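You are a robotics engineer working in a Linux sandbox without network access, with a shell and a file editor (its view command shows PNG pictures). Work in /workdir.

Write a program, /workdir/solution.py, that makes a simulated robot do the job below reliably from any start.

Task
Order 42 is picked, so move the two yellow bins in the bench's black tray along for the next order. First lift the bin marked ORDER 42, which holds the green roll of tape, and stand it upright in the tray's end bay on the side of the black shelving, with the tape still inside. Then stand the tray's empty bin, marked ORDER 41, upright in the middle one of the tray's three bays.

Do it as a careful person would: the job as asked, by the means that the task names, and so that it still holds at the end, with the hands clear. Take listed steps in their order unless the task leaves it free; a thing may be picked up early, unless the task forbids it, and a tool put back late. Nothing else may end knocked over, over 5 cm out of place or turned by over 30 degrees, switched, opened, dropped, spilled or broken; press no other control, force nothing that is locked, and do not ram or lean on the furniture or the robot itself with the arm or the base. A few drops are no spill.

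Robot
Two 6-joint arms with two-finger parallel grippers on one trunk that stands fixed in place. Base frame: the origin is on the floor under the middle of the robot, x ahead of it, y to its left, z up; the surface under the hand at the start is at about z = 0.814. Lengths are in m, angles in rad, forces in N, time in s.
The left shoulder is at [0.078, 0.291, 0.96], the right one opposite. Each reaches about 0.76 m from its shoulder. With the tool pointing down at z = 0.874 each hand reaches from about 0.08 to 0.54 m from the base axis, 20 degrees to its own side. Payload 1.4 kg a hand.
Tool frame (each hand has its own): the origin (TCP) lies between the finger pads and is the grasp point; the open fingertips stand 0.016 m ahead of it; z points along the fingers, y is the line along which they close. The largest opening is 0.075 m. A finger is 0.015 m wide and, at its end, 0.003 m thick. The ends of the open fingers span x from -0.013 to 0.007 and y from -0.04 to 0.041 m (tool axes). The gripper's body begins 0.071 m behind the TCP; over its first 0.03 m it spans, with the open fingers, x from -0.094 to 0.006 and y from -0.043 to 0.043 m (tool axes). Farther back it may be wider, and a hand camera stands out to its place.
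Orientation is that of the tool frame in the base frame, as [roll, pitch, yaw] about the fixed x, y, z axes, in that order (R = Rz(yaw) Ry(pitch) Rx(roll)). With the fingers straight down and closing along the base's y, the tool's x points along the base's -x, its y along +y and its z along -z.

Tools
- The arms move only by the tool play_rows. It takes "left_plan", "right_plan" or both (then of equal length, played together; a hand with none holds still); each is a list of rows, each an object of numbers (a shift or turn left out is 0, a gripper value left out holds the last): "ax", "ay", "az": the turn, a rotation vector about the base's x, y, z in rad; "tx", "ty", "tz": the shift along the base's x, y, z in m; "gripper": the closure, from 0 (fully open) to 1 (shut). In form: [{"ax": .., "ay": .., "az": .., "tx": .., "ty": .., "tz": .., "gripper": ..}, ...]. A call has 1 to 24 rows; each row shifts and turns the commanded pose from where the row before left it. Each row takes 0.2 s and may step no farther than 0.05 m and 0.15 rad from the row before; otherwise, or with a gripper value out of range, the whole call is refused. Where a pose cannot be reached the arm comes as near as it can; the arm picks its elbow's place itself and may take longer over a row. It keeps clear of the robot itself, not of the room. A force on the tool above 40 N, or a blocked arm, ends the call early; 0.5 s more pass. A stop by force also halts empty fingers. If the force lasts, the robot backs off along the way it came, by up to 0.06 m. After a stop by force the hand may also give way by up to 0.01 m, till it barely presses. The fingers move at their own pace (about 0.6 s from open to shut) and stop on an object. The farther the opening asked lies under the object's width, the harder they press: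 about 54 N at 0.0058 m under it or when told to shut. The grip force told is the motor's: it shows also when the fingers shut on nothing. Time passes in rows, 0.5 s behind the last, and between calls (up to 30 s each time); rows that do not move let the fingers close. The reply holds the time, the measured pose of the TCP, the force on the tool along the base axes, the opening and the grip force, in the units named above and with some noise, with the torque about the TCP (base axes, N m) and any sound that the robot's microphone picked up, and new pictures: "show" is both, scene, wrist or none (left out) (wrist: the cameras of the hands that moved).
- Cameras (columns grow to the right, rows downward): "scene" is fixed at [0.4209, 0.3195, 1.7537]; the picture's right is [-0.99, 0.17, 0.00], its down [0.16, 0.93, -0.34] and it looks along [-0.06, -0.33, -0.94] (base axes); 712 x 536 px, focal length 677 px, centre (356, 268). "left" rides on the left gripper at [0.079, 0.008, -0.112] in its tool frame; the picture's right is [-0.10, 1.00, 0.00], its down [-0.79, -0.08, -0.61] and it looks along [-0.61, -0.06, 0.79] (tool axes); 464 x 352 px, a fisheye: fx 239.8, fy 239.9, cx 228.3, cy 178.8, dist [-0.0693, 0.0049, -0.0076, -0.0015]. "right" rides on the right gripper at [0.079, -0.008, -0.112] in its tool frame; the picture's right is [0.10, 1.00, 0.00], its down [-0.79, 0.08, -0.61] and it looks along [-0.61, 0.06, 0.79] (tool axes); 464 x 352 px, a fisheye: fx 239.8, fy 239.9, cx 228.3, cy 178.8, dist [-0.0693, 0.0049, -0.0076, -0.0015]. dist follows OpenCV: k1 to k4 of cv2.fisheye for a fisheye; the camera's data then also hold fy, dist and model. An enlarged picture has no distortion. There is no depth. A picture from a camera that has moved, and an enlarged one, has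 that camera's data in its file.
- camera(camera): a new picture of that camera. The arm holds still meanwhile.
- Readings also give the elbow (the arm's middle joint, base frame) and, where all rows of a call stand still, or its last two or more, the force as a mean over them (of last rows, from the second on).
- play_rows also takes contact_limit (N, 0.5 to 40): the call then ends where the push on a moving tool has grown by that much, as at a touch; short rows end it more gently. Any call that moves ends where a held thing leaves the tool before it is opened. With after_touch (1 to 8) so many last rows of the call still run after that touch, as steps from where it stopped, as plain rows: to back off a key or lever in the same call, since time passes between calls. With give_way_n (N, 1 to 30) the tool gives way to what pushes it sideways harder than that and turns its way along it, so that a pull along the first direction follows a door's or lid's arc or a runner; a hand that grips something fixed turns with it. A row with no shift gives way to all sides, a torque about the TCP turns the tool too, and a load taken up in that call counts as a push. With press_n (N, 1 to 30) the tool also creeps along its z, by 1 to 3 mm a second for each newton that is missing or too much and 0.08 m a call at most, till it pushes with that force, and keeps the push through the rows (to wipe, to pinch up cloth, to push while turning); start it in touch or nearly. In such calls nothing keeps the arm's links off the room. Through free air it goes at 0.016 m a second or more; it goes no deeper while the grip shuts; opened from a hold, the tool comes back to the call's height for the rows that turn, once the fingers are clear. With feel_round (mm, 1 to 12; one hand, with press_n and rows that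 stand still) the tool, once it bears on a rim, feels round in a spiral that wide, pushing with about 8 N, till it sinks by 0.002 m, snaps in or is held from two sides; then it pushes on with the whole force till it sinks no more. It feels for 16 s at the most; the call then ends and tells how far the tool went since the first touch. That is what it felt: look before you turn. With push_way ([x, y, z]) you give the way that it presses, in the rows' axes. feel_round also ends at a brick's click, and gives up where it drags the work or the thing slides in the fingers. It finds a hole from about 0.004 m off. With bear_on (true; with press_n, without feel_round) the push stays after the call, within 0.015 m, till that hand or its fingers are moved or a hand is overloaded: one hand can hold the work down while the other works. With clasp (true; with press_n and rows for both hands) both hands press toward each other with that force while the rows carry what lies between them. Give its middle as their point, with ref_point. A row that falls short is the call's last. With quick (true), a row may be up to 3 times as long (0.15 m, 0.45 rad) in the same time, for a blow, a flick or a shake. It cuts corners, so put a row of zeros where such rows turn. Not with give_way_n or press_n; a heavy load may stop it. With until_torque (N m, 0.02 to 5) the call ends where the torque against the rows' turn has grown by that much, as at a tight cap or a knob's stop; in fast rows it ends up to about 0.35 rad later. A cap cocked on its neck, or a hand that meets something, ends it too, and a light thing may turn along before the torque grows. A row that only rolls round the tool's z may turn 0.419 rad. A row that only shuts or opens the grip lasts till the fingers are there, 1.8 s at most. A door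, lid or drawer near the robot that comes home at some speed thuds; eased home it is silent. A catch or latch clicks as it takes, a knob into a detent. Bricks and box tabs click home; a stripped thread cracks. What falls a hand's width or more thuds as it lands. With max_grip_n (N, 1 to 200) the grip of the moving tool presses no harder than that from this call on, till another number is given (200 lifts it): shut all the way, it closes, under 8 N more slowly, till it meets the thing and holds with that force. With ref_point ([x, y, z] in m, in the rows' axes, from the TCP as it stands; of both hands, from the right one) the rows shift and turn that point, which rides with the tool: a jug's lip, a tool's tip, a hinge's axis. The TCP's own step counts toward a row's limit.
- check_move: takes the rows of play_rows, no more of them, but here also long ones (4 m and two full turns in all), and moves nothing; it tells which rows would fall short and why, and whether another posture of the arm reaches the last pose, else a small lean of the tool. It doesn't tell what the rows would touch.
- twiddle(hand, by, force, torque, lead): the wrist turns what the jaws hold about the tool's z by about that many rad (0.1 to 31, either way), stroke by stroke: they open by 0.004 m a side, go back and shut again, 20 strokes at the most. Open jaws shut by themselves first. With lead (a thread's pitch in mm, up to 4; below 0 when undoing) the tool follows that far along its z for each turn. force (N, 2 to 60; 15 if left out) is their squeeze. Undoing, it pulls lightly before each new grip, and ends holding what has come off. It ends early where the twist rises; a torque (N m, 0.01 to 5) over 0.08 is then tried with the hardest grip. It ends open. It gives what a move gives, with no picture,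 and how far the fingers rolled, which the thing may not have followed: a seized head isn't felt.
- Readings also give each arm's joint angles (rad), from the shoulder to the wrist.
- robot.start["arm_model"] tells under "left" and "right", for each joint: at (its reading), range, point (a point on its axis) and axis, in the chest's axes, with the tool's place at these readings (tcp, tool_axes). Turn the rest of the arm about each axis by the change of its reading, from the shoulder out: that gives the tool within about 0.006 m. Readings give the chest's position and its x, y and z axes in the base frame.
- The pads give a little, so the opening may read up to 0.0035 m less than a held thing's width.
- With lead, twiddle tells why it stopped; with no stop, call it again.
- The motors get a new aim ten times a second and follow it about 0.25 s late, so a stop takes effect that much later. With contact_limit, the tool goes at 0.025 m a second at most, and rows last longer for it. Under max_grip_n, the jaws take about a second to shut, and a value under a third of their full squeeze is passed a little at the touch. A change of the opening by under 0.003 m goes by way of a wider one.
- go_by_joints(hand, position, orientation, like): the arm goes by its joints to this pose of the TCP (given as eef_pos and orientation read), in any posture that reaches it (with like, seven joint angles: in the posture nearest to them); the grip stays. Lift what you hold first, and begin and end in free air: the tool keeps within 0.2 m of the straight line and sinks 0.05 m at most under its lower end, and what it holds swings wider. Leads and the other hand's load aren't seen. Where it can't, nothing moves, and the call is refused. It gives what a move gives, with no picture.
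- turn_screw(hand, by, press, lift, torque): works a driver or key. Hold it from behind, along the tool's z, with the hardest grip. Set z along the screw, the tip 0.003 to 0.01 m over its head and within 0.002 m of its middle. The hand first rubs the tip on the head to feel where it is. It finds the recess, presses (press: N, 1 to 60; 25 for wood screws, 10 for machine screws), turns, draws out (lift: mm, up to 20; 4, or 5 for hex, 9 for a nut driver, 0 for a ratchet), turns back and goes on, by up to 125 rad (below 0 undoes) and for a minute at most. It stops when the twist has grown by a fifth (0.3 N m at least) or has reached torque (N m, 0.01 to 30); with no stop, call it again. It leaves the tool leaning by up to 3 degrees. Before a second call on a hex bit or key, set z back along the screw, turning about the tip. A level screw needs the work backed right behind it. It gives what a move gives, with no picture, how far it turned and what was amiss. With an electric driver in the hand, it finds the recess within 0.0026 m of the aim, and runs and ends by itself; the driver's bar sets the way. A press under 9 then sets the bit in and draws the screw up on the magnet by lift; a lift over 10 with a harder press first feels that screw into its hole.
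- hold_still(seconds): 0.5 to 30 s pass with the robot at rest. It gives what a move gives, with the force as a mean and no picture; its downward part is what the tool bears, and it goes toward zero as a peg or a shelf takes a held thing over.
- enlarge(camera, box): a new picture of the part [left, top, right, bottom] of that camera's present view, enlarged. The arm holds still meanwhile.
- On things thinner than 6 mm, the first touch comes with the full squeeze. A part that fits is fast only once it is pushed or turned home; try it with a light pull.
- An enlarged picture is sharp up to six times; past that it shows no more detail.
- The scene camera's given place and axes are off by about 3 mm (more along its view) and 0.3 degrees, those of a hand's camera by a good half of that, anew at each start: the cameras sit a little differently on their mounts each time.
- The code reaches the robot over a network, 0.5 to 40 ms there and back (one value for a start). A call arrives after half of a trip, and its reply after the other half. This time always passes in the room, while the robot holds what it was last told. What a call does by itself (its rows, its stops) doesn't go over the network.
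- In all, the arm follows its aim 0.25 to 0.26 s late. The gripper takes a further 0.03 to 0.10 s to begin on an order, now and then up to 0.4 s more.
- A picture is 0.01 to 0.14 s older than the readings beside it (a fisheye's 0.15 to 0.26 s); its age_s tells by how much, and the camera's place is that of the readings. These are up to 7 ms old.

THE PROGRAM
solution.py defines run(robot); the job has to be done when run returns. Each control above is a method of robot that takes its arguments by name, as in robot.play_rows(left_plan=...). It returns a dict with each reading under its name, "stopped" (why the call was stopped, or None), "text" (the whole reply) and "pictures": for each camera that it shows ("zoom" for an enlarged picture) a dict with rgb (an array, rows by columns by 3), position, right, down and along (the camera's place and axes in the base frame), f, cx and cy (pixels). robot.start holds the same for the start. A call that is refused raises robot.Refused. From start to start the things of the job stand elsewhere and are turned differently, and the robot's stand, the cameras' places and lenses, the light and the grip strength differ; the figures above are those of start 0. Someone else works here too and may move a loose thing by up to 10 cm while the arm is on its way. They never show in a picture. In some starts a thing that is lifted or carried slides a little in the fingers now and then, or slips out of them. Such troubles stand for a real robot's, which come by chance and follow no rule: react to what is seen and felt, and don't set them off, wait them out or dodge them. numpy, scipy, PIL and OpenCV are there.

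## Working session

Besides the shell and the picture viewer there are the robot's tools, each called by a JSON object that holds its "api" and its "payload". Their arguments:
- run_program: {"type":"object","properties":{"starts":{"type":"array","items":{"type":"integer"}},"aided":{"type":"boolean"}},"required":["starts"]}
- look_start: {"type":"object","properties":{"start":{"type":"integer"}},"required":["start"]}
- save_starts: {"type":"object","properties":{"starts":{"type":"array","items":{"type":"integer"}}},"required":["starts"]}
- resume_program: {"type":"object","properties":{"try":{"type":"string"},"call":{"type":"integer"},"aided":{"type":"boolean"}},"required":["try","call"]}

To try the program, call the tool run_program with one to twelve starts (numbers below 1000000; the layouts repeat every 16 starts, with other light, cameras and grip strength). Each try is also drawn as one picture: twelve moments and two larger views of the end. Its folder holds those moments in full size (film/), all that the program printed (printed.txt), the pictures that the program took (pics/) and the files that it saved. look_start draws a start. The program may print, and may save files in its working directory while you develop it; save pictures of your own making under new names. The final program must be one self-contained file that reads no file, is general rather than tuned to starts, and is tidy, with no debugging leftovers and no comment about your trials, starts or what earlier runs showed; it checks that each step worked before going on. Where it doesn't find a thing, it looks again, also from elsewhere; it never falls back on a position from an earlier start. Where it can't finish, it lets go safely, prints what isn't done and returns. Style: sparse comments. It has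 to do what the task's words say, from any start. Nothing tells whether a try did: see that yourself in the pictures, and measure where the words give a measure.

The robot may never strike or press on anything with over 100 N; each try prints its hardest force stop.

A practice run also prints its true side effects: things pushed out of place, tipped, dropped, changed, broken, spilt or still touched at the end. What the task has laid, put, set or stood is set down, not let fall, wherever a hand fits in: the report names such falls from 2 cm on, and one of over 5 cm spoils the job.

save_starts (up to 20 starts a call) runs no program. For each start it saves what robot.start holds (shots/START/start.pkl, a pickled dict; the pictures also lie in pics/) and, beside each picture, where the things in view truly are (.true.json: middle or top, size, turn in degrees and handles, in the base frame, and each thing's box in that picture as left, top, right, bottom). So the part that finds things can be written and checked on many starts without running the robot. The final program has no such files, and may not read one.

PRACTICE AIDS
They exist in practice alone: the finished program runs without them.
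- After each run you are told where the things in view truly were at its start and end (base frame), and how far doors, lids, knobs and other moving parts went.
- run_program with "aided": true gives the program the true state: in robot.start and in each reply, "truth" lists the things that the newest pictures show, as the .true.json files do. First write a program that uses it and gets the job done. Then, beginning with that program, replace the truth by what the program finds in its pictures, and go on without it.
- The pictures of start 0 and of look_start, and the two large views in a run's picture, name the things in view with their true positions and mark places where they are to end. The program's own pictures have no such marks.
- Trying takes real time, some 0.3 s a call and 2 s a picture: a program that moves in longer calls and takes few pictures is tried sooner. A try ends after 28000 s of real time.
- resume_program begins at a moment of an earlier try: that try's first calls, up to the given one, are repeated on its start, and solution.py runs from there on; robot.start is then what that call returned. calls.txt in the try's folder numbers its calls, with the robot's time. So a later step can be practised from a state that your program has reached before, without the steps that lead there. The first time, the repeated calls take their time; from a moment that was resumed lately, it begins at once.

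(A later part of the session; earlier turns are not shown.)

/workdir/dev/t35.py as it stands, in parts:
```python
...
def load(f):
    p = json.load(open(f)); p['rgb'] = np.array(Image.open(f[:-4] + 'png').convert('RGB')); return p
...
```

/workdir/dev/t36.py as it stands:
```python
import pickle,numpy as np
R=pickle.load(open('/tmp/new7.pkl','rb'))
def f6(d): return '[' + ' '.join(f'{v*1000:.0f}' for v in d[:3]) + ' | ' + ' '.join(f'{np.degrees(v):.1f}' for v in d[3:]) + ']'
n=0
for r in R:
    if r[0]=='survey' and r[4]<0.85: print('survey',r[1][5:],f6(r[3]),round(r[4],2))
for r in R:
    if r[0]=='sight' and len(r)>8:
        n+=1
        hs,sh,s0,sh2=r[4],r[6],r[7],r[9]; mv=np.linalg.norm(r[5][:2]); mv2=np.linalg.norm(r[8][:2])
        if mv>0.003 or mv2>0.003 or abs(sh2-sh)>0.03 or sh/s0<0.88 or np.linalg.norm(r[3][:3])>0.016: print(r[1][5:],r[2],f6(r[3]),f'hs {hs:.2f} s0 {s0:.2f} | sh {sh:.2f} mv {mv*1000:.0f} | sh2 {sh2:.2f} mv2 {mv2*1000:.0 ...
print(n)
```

{"api": "run_program", "payload": {"starts": [6412,6413,6414,6415,12345,27182,40961,65539,123456,314159,777772,999983]}}

```text
start 6412: the program ran to its end; ended at 111 s after 98 calls; force stops 0; side effects: none; picture: runs/034_start6412/film.png
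truly, at the start (base frame, m): parts bin middle [0.512, -0.034, 0.877], turned -89.0 degrees; right tray bay top [0.483, -0.206, 0.814], turned -90.0 degrees; parts bin middle [0.514, 0.133, 0.877], turned -90.0 degrees; middle tray bay top [0.483, -0.038, 0.814], turned -90.0 degrees; insulating tape middle [0.499, -0.034, 0.827], turned -90.0 degrees
truly, at the end (base frame, m): parts bin middle [0.487, -0.202, 0.877], turned -90.0 degrees; right tray bay top [0.483, -0.206, 0.814], turned -90.0 degrees; parts bin middle [0.487, -0.04, 0.877], turned -90.0 degrees; middle tray bay top [0.483, -0.038, 0.814], turned -90.0 degrees; insulating tape middle [0.474, -0.202, 0.827], turned -91.0 degrees
truly, parts that move: tare key slides from 0 (shut) to 2 (open) mm: -0 at the start, -0 to -0 on the way, -0 at the end; clamp lever turns from 0 (shut) to 75 (open) degrees: 0 at the start, 0 to 0 on the way, 0 at the end; tablet holder slides from 0 (shut) to 60 (open) mm: -0 at the start, -0 to -0 on the way, -0 at the end
Looking again: ORDER 41 is not where it stood.
Done: ORDER 42 stands in the end bay with its tape, and ORDER 41 in the middle bay.

start 6413: the program ran to its end; ended at 86 s after 81 calls; force stops 0; side effects: none; picture: runs/034_start6413/film.png
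truly, at the start (base frame, m): parts bin middle [0.573, 0.066, 0.877], turned -89.0 degrees; right tray bay top [0.533, -0.106, 0.814], turned -90.0 degrees; parts bin middle [0.574, 0.233, 0.877], turned -90.0 degrees; middle tray bay top [0.533, 0.062, 0.814], turned -90.0 degrees; insulating tape middle [0.559, 0.066, 0.827], turned -90.0 degrees
truly, at the end (base frame, m): parts bin middle [0.539, -0.101, 0.877], turned -90.0 degrees; right tray bay top [0.533, -0.106, 0.814], turned -90.0 degrees; parts bin middle [0.532, 0.065, 0.877], turned -90.0 degrees; middle tray bay top [0.533, 0.062, 0.814], turned -90.0 degrees; parts bin middle [0.22, -0.633, 1.061], turned -179.0 degrees; insulating tape middle [0.525, -0.101, 0.827], turned -91.0 degrees
truly, parts that move: clamp lever turns from 0 (shut) to 75 (open) degrees: 0 at the start, 0 to 0 on the way, 0 at the end
Done: ORDER 42 stands in the end bay with its tape, and ORDER 41 in the middle bay.

start 6414: the program ran to its end; ended at 161 s after 146 calls; force stops 0; side effects: none; picture: runs/034_start6414/film.png
truly, at the start (base frame, m): parts bin middle [0.454, 0.016, 0.877], turned -89.0 degrees; right tray bay top [0.433, -0.156, 0.814], turned -90.0 degrees; parts bin middle [0.455, 0.183, 0.877], turned -90.0 degrees; middle tray bay top [0.433, 0.012, 0.814], turned -90.0 degrees; insulating tape middle [0.44, 0.016, 0.827], turned -90.0 degrees
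truly, at the end (base frame, m): parts bin middle [0.437, -0.152, 0.877], turned -90.0 degrees; right tray bay top [0.433, -0.156, 0.814], turned -90.0 degrees; parts bin middle [0.437, 0.014, 0.877], turned -90.0 degrees; middle tray bay top [0.433, 0.012, 0.814], turned -90.0 degrees; insulating tape middle [0.419, -0.123, 0.827], turned -90.0 degrees
truly, parts that move: clamp lever turns from 0 (shut) to 75 (open) degrees: 0 at the start, 0 to 0 on the way, 0 at the end; tablet holder slides from 0 (shut) to 60 (open) mm: -0 at the start, -0 to -0 on the way, -0 at the end
Looking again: ORDER 42 has slid to the fingertips.
Looking again: ORDER 41 is not where the hand expected it.
Looking again: ORDER 41 has slid to the fingertips.
Done: ORDER 42 stands in the end bay with its tape, and ORDER 41 in the middle bay.

start 6415: the program ran to its end; ended at 97 s after 92 calls; force stops 0; side effects: none; picture: runs/034_start6415/film.png
truly, at the start (base frame, m): parts bin middle [0.529, -0.034, 0.877], turned -89.0 degrees; right tray bay top [0.483, -0.206, 0.814], turned -90.0 degrees; parts bin middle [0.531, 0.133, 0.877], turned -90.0 degrees; middle tray bay top [0.483, -0.038, 0.814], turned -90.0 degrees; insulating tape middle [0.516, -0.034, 0.827], turned -90.0 degrees
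truly, at the end (base frame, m): parts bin middle [0.484, -0.203, 0.877], turned -90.0 degrees; right tray bay top [0.483, -0.206, 0.814], turned -90.0 degrees; parts bin middle [0.487, -0.042, 0.877], turned -90.0 degrees; middle tray bay top [0.483, -0.038, 0.814], turned -90.0 degrees; insulating tape middle [0.47, -0.203, 0.827], turned -91.0 degrees
truly, parts that move: clamp lever turns from 0 (shut) to 75 (open) degrees: 0 at the start, 0 to 0 on the way, 0 at the end; tablet holder slides from 0 (shut) to 60 (open) mm: -0 at the start, -0 to -0 on the way, -0 at the end
Looking again: ORDER 41 is not where the hand expected it.
Done: ORDER 42 stands in the end bay with its tape, and ORDER 41 in the middle bay.

start 12345: the program ran to its end; ended at 91 s after 88 calls; force stops 0; side effects: none; picture: runs/034_start12345/film.png
truly, at the start (base frame, m): parts bin middle [0.498, 0.016, 0.877], turned -89.0 degrees; right tray bay top [0.533, -0.156, 0.814], turned -90.0 degrees; parts bin middle [0.499, 0.183, 0.877], turned -90.0 degrees; middle tray bay top [0.533, 0.012, 0.814], turned -90.0 degrees; insulating tape middle [0.484, 0.016, 0.827], turned -90.0 degrees
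truly, at the end (base frame, m): parts bin middle [0.533, -0.156, 0.877], turned -90.0 degrees; right tray bay top [0.533, -0.156, 0.814], turned -90.0 degrees; parts bin middle [0.532, 0.012, 0.877], turned -90.0 degrees; middle tray bay top [0.533, 0.012, 0.814], turned -90.0 degrees; insulating tape middle [0.52, -0.156, 0.827], turned -91.0 degrees; parts bin middle [0.22, -0.683, 1.061], turned -179.0 degrees
truly, parts that move: clamp lever turns from 0 (shut) to 75 (open) degrees: 0 at the start, 0 to 0 on the way, 0 at the end; tablet holder slides from 0 (shut) to 60 (open) mm: -0 at the start, -0 to -0 on the way, -0 at the end
Done: ORDER 42 stands in the end bay with its tape, and ORDER 41 in the middle bay.

start 27182: the program ran to its end; ended at 88 s after 88 calls; force stops 0; side effects: none; picture: runs/034_start27182/film.png
truly, at the start (base frame, m): parts bin middle [0.454, 0.016, 0.877], turned -89.0 degrees; right tray bay top [0.433, -0.156, 0.814], turned -90.0 degrees; parts bin middle [0.455, 0.183, 0.877], turned -90.0 degrees; middle tray bay top [0.433, 0.012, 0.814], turned -90.0 degrees; insulating tape middle [0.44, 0.016, 0.827], turned -90.0 degrees
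truly, at the end (base frame, m): parts bin middle [0.434, -0.153, 0.877], turned -90.0 degrees; right tray bay top [0.433, -0.156, 0.814], turned -90.0 degrees; parts bin middle [0.439, 0.012, 0.877], turned -90.0 degrees; middle tray bay top [0.433, 0.012, 0.814], turned -90.0 degrees; insulating tape middle [0.42, -0.153, 0.827], turned -91.0 degrees
truly, parts that move: clamp lever turns from 0 (shut) to 75 (open) degrees: 0 at the start, 0 to 0 on the way, 0 at the end
Done: ORDER 42 stands in the end bay with its tape, and ORDER 41 in the middle bay.

start 40961: the program ran to its end; ended at 95 s after 89 calls; force stops 0; side effects: none; picture: runs/034_start40961/film.png
truly, at the start (base frame, m): parts bin middle [0.524, 0.016, 0.877], turned -89.0 degrees; right tray bay top [0.483, -0.156, 0.814], turned -90.0 degrees; parts bin middle [0.525, 0.183, 0.877], turned -90.0 degrees; middle tray bay top [0.483, 0.013, 0.814], turned -90.0 degrees; insulating tape middle [0.511, 0.016, 0.827], turned -90.0 degrees
truly, at the end (base frame, m): parts bin middle [0.486, -0.158, 0.877], turned -90.0 degrees; right tray bay top [0.483, -0.156, 0.814], turned -90.0 degrees; parts bin middle [0.487, 0.01, 0.877], turned -90.0 degrees; middle tray bay top [0.483, 0.013, 0.814], turned -90.0 degrees; insulating tape middle [0.473, -0.158, 0.827], turned -91.0 degrees; parts bin middle [0.17, -0.683, 1.061], turned -179.0 degrees
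truly, parts that move: clamp lever turns from 0 (shut) to 75 (open) degrees: 0 at the start, 0 to 0 on the way, 0 at the end; tablet holder slides from 0 (shut) to 60 (open) mm: -0 at the start, -0 to -0 on the way, -0 at the end
Done: ORDER 42 stands in the end bay with its tape, and ORDER 41 in the middle bay.

start 65539: the program ran to its end; ended at 94 s after 92 calls; force stops 0; side effects: none; picture: runs/034_start65539/film.png
truly, at the start (base frame, m): parts bin middle [0.508, 0.016, 0.877], turned -89.0 degrees; right tray bay top [0.483, -0.156, 0.814], turned -90.0 degrees; parts bin middle [0.493, 0.189, 0.877], turned -88.0 degrees; middle tray bay top [0.483, 0.012, 0.814], turned -90.0 degrees; insulating tape middle [0.494, 0.016, 0.827], turned -90.0 degrees
truly, at the end (base frame, m): parts bin middle [0.48, -0.155, 0.877], turned -90.0 degrees; right tray bay top [0.483, -0.156, 0.814], turned -90.0 degrees; parts bin middle [0.485, 0.011, 0.877], turned -90.0 degrees; middle tray bay top [0.483, 0.012, 0.814], turned -90.0 degrees; insulating tape middle [0.467, -0.154, 0.827], turned -91.0 degrees; parts bin middle [0.17, -0.683, 1.061], turned -179.0 degrees
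truly, parts that move: tablet holder slides from 0 (shut) to 60 (open) mm: -0 at the start, -0 to -0 on the way, -0 at the end; clamp lever turns from 0 (shut) to 75 (open) degrees: 0 at the start, 0 to 0 on the way, 0 at the end
Looking again: ORDER 42 has slid to the fingertips.
Done: ORDER 42 stands in the end bay with its tape, and ORDER 41 in the middle bay.

start 123456: the program ran to its end; ended at 92 s after 90 calls; force stops 0; side effects: none; picture: runs/034_start123456/film.png
truly, at the start (base frame, m): parts bin middle [0.45, 0.066, 0.877], turned -89.0 degrees; right tray bay top [0.433, -0.106, 0.814], turned -90.0 degrees; parts bin middle [0.452, 0.233, 0.877], turned -90.0 degrees; middle tray bay top [0.433, 0.062, 0.814], turned -90.0 degrees; insulating tape middle [0.436, 0.066, 0.827], turned -90.0 degrees
truly, at the end (base frame, m): parts bin middle [0.433, -0.106, 0.877], turned -90.0 degrees; right tray bay top [0.433, -0.106, 0.814], turned -90.0 degrees; parts bin middle [0.433, 0.06, 0.877], turned -90.0 degrees; middle tray bay top [0.433, 0.062, 0.814], turned -90.0 degrees; insulating tape middle [0.421, -0.084, 0.827], turned -93.0 degrees
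truly, parts that move: clamp lever turns from 0 (shut) to 75 (open) degrees: 0 at the start, 0 to 0 on the way, 0 at the end
Done: ORDER 42 stands in the end bay with its tape, and ORDER 41 in the middle bay.

start 314159: the program ran to its end; ended at 125 s after 117 calls; force stops 0; side effects: none; picture: runs/034_start314159/film.png
truly, at the start (base frame, m): parts bin middle [0.529, -0.034, 0.877], turned -89.0 degrees; right tray bay top [0.483, -0.206, 0.814], turned -90.0 degrees; parts bin middle [0.531, 0.133, 0.877], turned -90.0 degrees; middle tray bay top [0.483, -0.038, 0.814], turned -90.0 degrees; insulating tape middle [0.516, -0.034, 0.827], turned -90.0 degrees
truly, at the end (base frame, m): parts bin middle [0.483, -0.205, 0.877], turned -90.0 degrees; right tray bay top [0.483, -0.206, 0.814], turned -90.0 degrees; parts bin middle [0.486, -0.04, 0.877], turned -90.0 degrees; middle tray bay top [0.483, -0.038, 0.814], turned -90.0 degrees; insulating tape middle [0.468, -0.196, 0.827], turned -91.0 degrees
truly, parts that move: clamp lever turns from 0 (shut) to 75 (open) degrees: 0 at the start, 0 to 0 on the way, 0 at the end; tablet holder slides from 0 (shut) to 60 (open) mm: -0 at the start, -0 to -0 on the way, -0 at the end
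Looking again: ORDER 42 has slid to the fingertips.
Done: ORDER 42 stands in the end bay with its tape, and ORDER 41 in the middle bay.

start 777772: the program ran to its end; ended at 108 s after 102 calls; force stops 0; side effects: none; picture: runs/034_start777772/film.png
truly, at the start (base frame, m): parts bin middle [0.512, -0.034, 0.877], turned -89.0 degrees; right tray bay top [0.483, -0.206, 0.814], turned -90.0 degrees; parts bin middle [0.514, 0.133, 0.877], turned -90.0 degrees; middle tray bay top [0.483, -0.038, 0.814], turned -90.0 degrees; insulating tape middle [0.499, -0.034, 0.827], turned -90.0 degrees
truly, at the end (base frame, m): parts bin middle [0.483, -0.207, 0.877], turned -90.0 degrees; right tray bay top [0.483, -0.206, 0.814], turned -90.0 degrees; parts bin middle [0.486, -0.044, 0.877], turned -90.0 degrees; middle tray bay top [0.483, -0.038, 0.814], turned -90.0 degrees; insulating tape middle [0.47, -0.206, 0.827], turned -91.0 degrees
truly, parts that move: clamp lever turns from 0 (shut) to 75 (open) degrees: 0 at the start, 0 to 0 on the way, 0 at the end; tablet holder slides from 0 (shut) to 60 (open) mm: -0 at the start, -0 to -0 on the way, -0 at the end
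Looking again: ORDER 41 is not where the hand expected it.
Done: ORDER 42 stands in the end bay with its tape, and ORDER 41 in the middle bay.

start 999983: the program ran to its end; ended at 94 s after 90 calls; force stops 0; side effects: none; picture: runs/034_start999983/film.png
truly, at the start (base frame, m): parts bin middle [0.529, -0.034, 0.877], turned -89.0 degrees; right tray bay top [0.483, -0.206, 0.814], turned -90.0 degrees; parts bin middle [0.531, 0.133, 0.877], turned -90.0 degrees; middle tray bay top [0.483, -0.038, 0.814], turned -90.0 degrees; insulating tape middle [0.516, -0.034, 0.827], turned -90.0 degrees
truly, at the end (base frame, m): parts bin middle [0.483, -0.208, 0.877], turned -90.0 degrees; right tray bay top [0.483, -0.206, 0.814], turned -90.0 degrees; parts bin middle [0.486, -0.042, 0.877], turned -90.0 degrees; middle tray bay top [0.483, -0.038, 0.814], turned -90.0 degrees; insulating tape middle [0.47, -0.207, 0.827], turned -91.0 degrees
truly, parts that move: clamp lever turns from 0 (shut) to 75 (open) degrees: 0 at the start, 0 to 0 on the way, 0 at the end; tablet holder slides from 0 (shut) to 60 (open) mm: -0 at the start, -0 to -0 on the way, -0 at the end
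Done: ORDER 42 stands in the end bay with its tape, and ORDER 41 in the middle bay.
```

```bash
cd /workdir; ls runs/034_start6414/film | tail -4; python3 - <<'EOF'
import glob
from PIL import Image, ImageDraw
runs=sorted(glob.glob('runs/033_*'))+sorted(glob.glob('runs/034_*'))
W,H=320,241; M=Image.new('RGB',(W*6,H*4))
for i,r in enumerate(runs):
    f=sorted(glob.glob(r+'/pics/*_scene.png'))[-1]
    im=Image.open(f).convert('RGB').resize((W,H)); ImageDraw.Draw(im).text((3,3),r.split('start')[1],fill=(255,0,255)); M.paste(im,(i%6*W,i//6*H))
M.save('/tmp/m.png')
EOF
python3 dev/t35.py solution.py /tmp/new7.pkl 033 034; python3 dev/t36.py; python3 - <<'EOF'
import pickle,numpy as np,collections
R=pickle.load(open('/tmp/new7.pkl','rb')); D=collections.defaultdict(list)
for r in R:
    if r[0]=='survey': D[r[1].split('/')[1],r[2]].append((r[3][:2]*1000).round().astype(int).tolist()+[round(float(np.degrees(np.linalg.norm(r[3][3:5]))))])
for (run,k),v in D.items():
    if len(v)>3 or '65539' in run: print(run,'empty' if k else 'full ',v)
EOF
```

```text
08_109s.png
09_129s.png
10_143s.png
11_161s.png
24 282
033_start6402/pics/012_right.json 5 [-0 -3 2 | 0.9 0.1 -0.5] hs 0.97 s0 0.98 | sh 0.83 mv 0 | sh2 0.83 mv2 0
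033_start6403/pics/058_left.json 5 [1 10 1 | 0.4 -1.4 -5.1] hs 0.91 s0 1.00 | sh 1.00 mv 31 | sh2 1.00 mv2 31
033_start6405/pics/060_left.json 5 [0 5 2 | 0.5 -1.7 -0.6] hs 0.74 s0 1.00 | sh 0.28 mv 21 | sh2 0.28 mv2 21
034_start6412/pics/061_left.json 3 [22 -4 5 | -0.8 -4.4 2.5] hs 0.88 s0 0.99 | sh 0.99 mv 30 | sh2 0.99 mv2 30
109
033_start6403 full  [[510, 14, 0], [482, -163, 0], [482, -163, 0], [482, -163, 0]]
033_start6403 empty [[494, 188, 0], [494, 188, 0], [522, 177, 0], [487, 4, 0]]
033_start6404 full  [[487, 70, 0], [481, -100, 0], [481, -100, 0], [480, -101, 0]]
033_start6404 empty [[490, 237, 0], [490, 237, 0], [461, 243, 0], [482, 68, 0]]
033_start6405 full  [[562, -37, 0], [532, -211, 0], [532, -211, 0], [532, -211, 0]]
033_start6405 empty [[563, 131, 0], [563, 131, 0], [496, 123, 0], [537, -48, 0]]
033_start6406 full  [[523, 66, 0], [481, -105, 0], [481, -105, 0], [481, -105, 0]]
033_start6406 empty [[524, 233, 0], [524, 233, 0], [449, 242, 0], [481, 60, 0]]
033_start6411 full  [[532, 68, 0], [537, -100, 0], [537, -100, 0], [537, -100, 0]]
033_start6411 empty [[532, 235, 0], [532, 235, 0], [530, 173, 9], [530, 65, 0]]
034_start314159 full  [[529, -34, 0], [507, -41, 0], [482, -205, 0], [482, -205, 0]]
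034_start314159 empty [[530, 133, 0], [530, 133, 0], [530, 133, 0], [485, -39, 0]]
034_start6412 full  [[514, -32, 0], [488, -200, 0], [488, -200, 0], [488, -200, 0]]
034_start6412 empty [[515, 134, 0], [515, 134, 0], [486, 141, 0], [489, -38, 0]]
034_start6414 full  [[457, 23, 0], [443, -36, 8], [439, -144, 0], [439, -144, 0], [439, -144, 0], [439, -144, 0]]
034_start6414 empty [[458, 190, 0], [458, 190, 0], [458, 190, 0], [430, 180, 0], [438, 183, 0], [440, 21, 0]]
034_start6415 full  [[532, -35, 0], [486, -205, 0], [486, -205, 0], [486, -205, 0]]
034_start6415 empty [[532, 132, 0], [532, 132, 0], [449, 126, 0], [489, -42, 0]]
034_start65539 full  [[509, 18, 0], [480, -153, 0], [480, -153, 0]]
034_start65539 empty [[495, 191, 0], [495, 191, 0], [487, 13, 0]]
034_start777772 full  [[506, -27, 0], [478, -200, 0], [478, -200, 0], [478, -200, 0]]
034_start777772 empty [[506, 141, 0], [506, 141, 0], [456, 150, 0], [480, -37, 0]]
```

View /tmp/m.png

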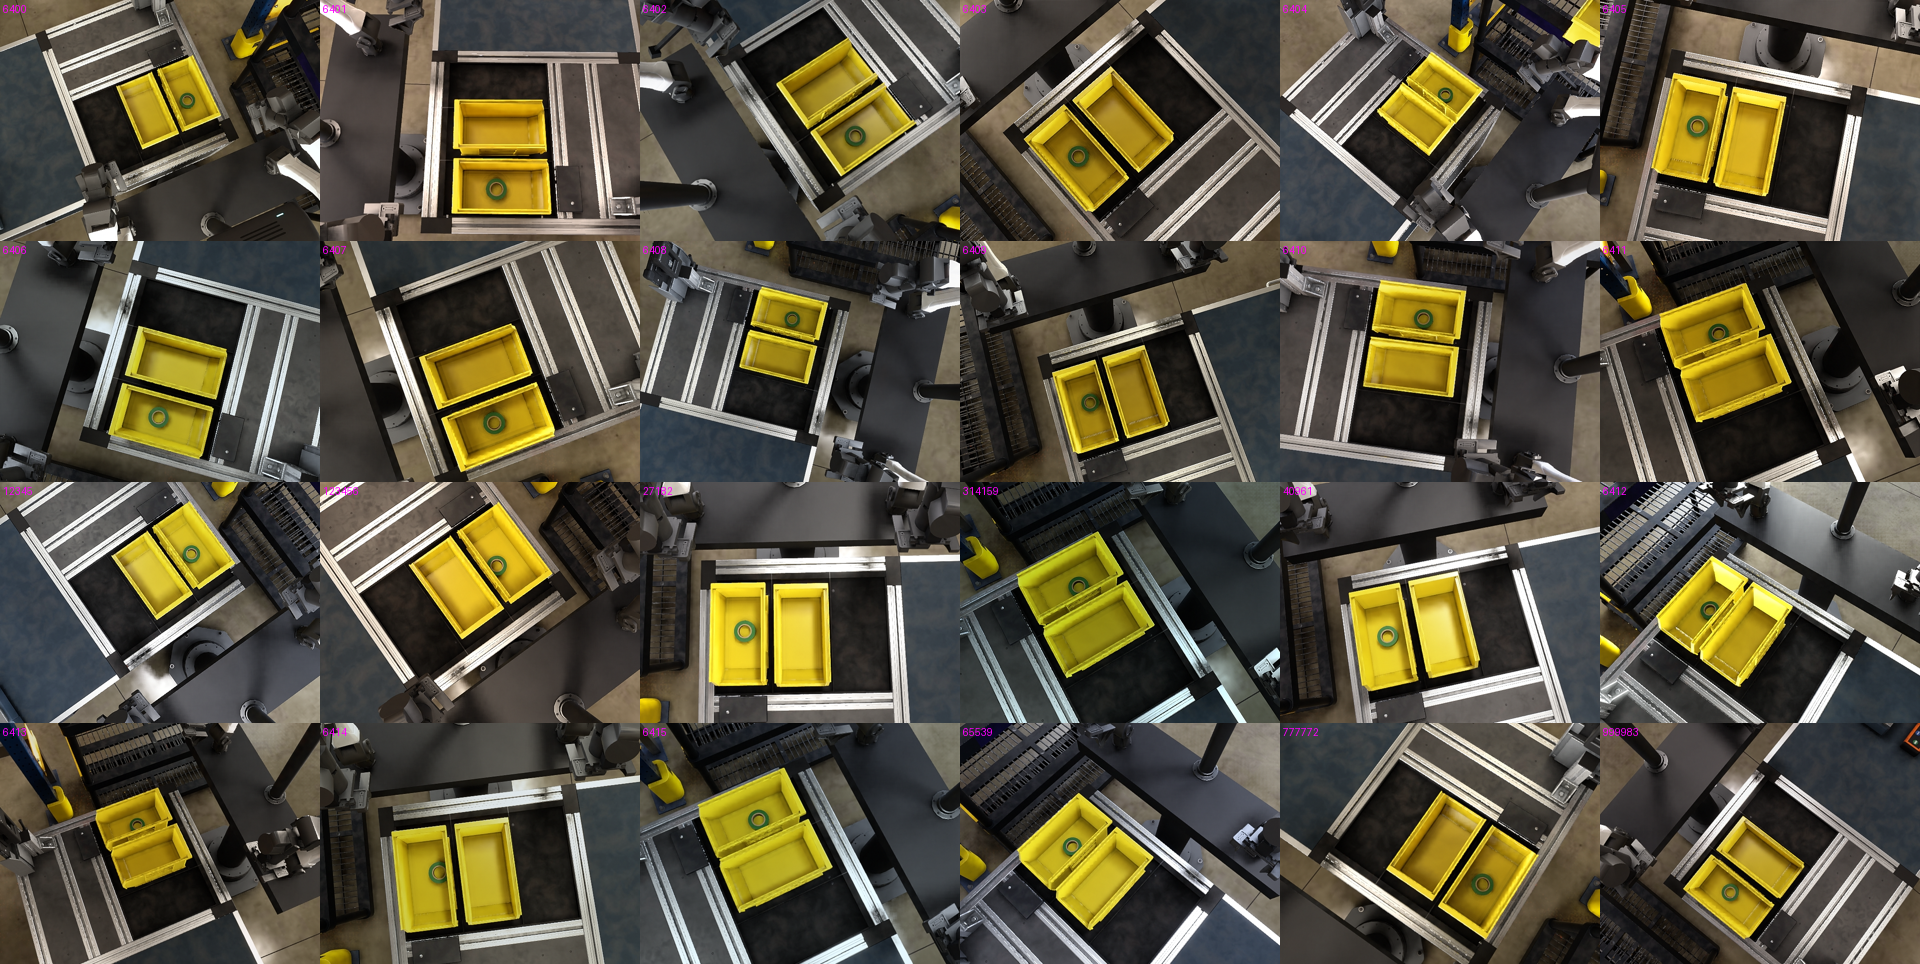

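View /workdir/runs/034_start6414/film.png

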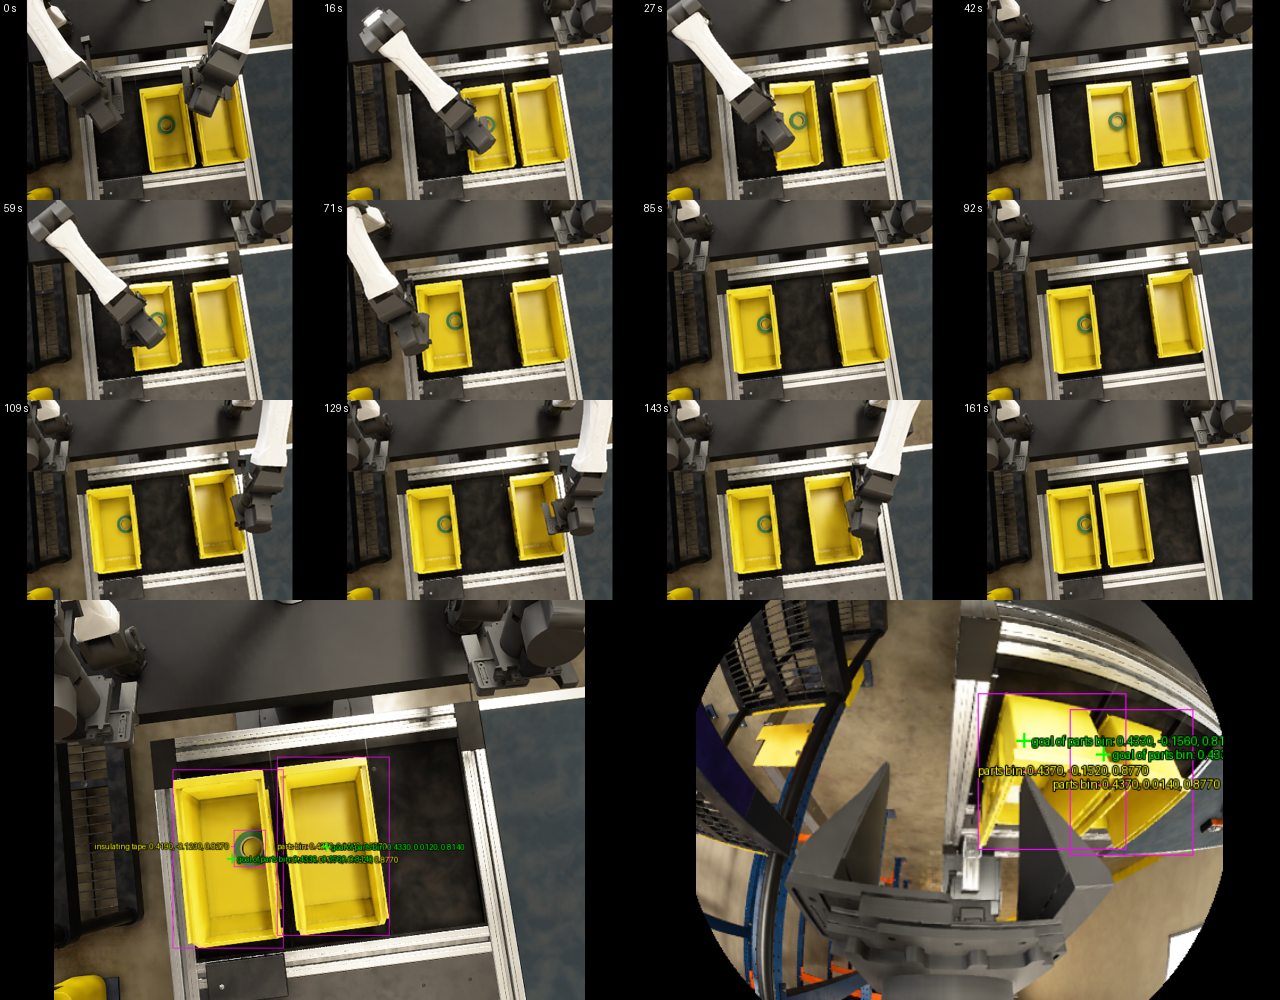

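```bash
cd /workdir; cmp solution.py dev/clean_v7.py && echo same; grep -n "#" solution.py | grep -v "# ---"; head -8 solution.py
```

```text
same
17:SURE = 0.6  # share of an outline
19:FAST, SLOW, GENTLE = 0.03, 0.012, 0.006  # metres a row
20:FREE_LAG = np.repeat([0.005, 0.02], 3)  # the most that an empty hand rests off its command
22:# Tray, from its middle: x runs along a bay, y across the three bays.
31:# Bin, from the middle of its underside: x toward its low front, z up.
36:# Convex outlines in (x, z), each with the spans of y that it fills, in mm.
54:# How a bin may have sunk, rolled and pitched in the fingers, in spreads.
57:# The least contrast of each kind of edge, and how much it counts in a fit.
273:    # A narrow slit between two bins does not show.
415:    # From straight above a small tilt hardly shows, so it has to fit clearly better than none.
435:        # An edge belongs to the nearer of the two surfaces that meet in it.
440:        # The gripped wall is seen edge-on and changes its looks, so only the other half of the bin counts.
716:            # The end bay by the shelving is the one across the tape's bin from the empty bin.
778:        # To the hand a shifted bin looks like an error of its own, so the view from above decides.
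845:            # The joints spring back as the tray takes over the weight.
854:            # Shut fingertips fit into the groove of the rim, where opening would wedge them.
"""Move two parts bins one bay along their tray, each carried by a side wall."""
import cv2
import numpy as np
from scipy.optimize import least_squares
from scipy.spatial.transform import Rotation

FULL, EMPTY = "ORDER 42", "ORDER 41"
FLOOR = 0.814
```

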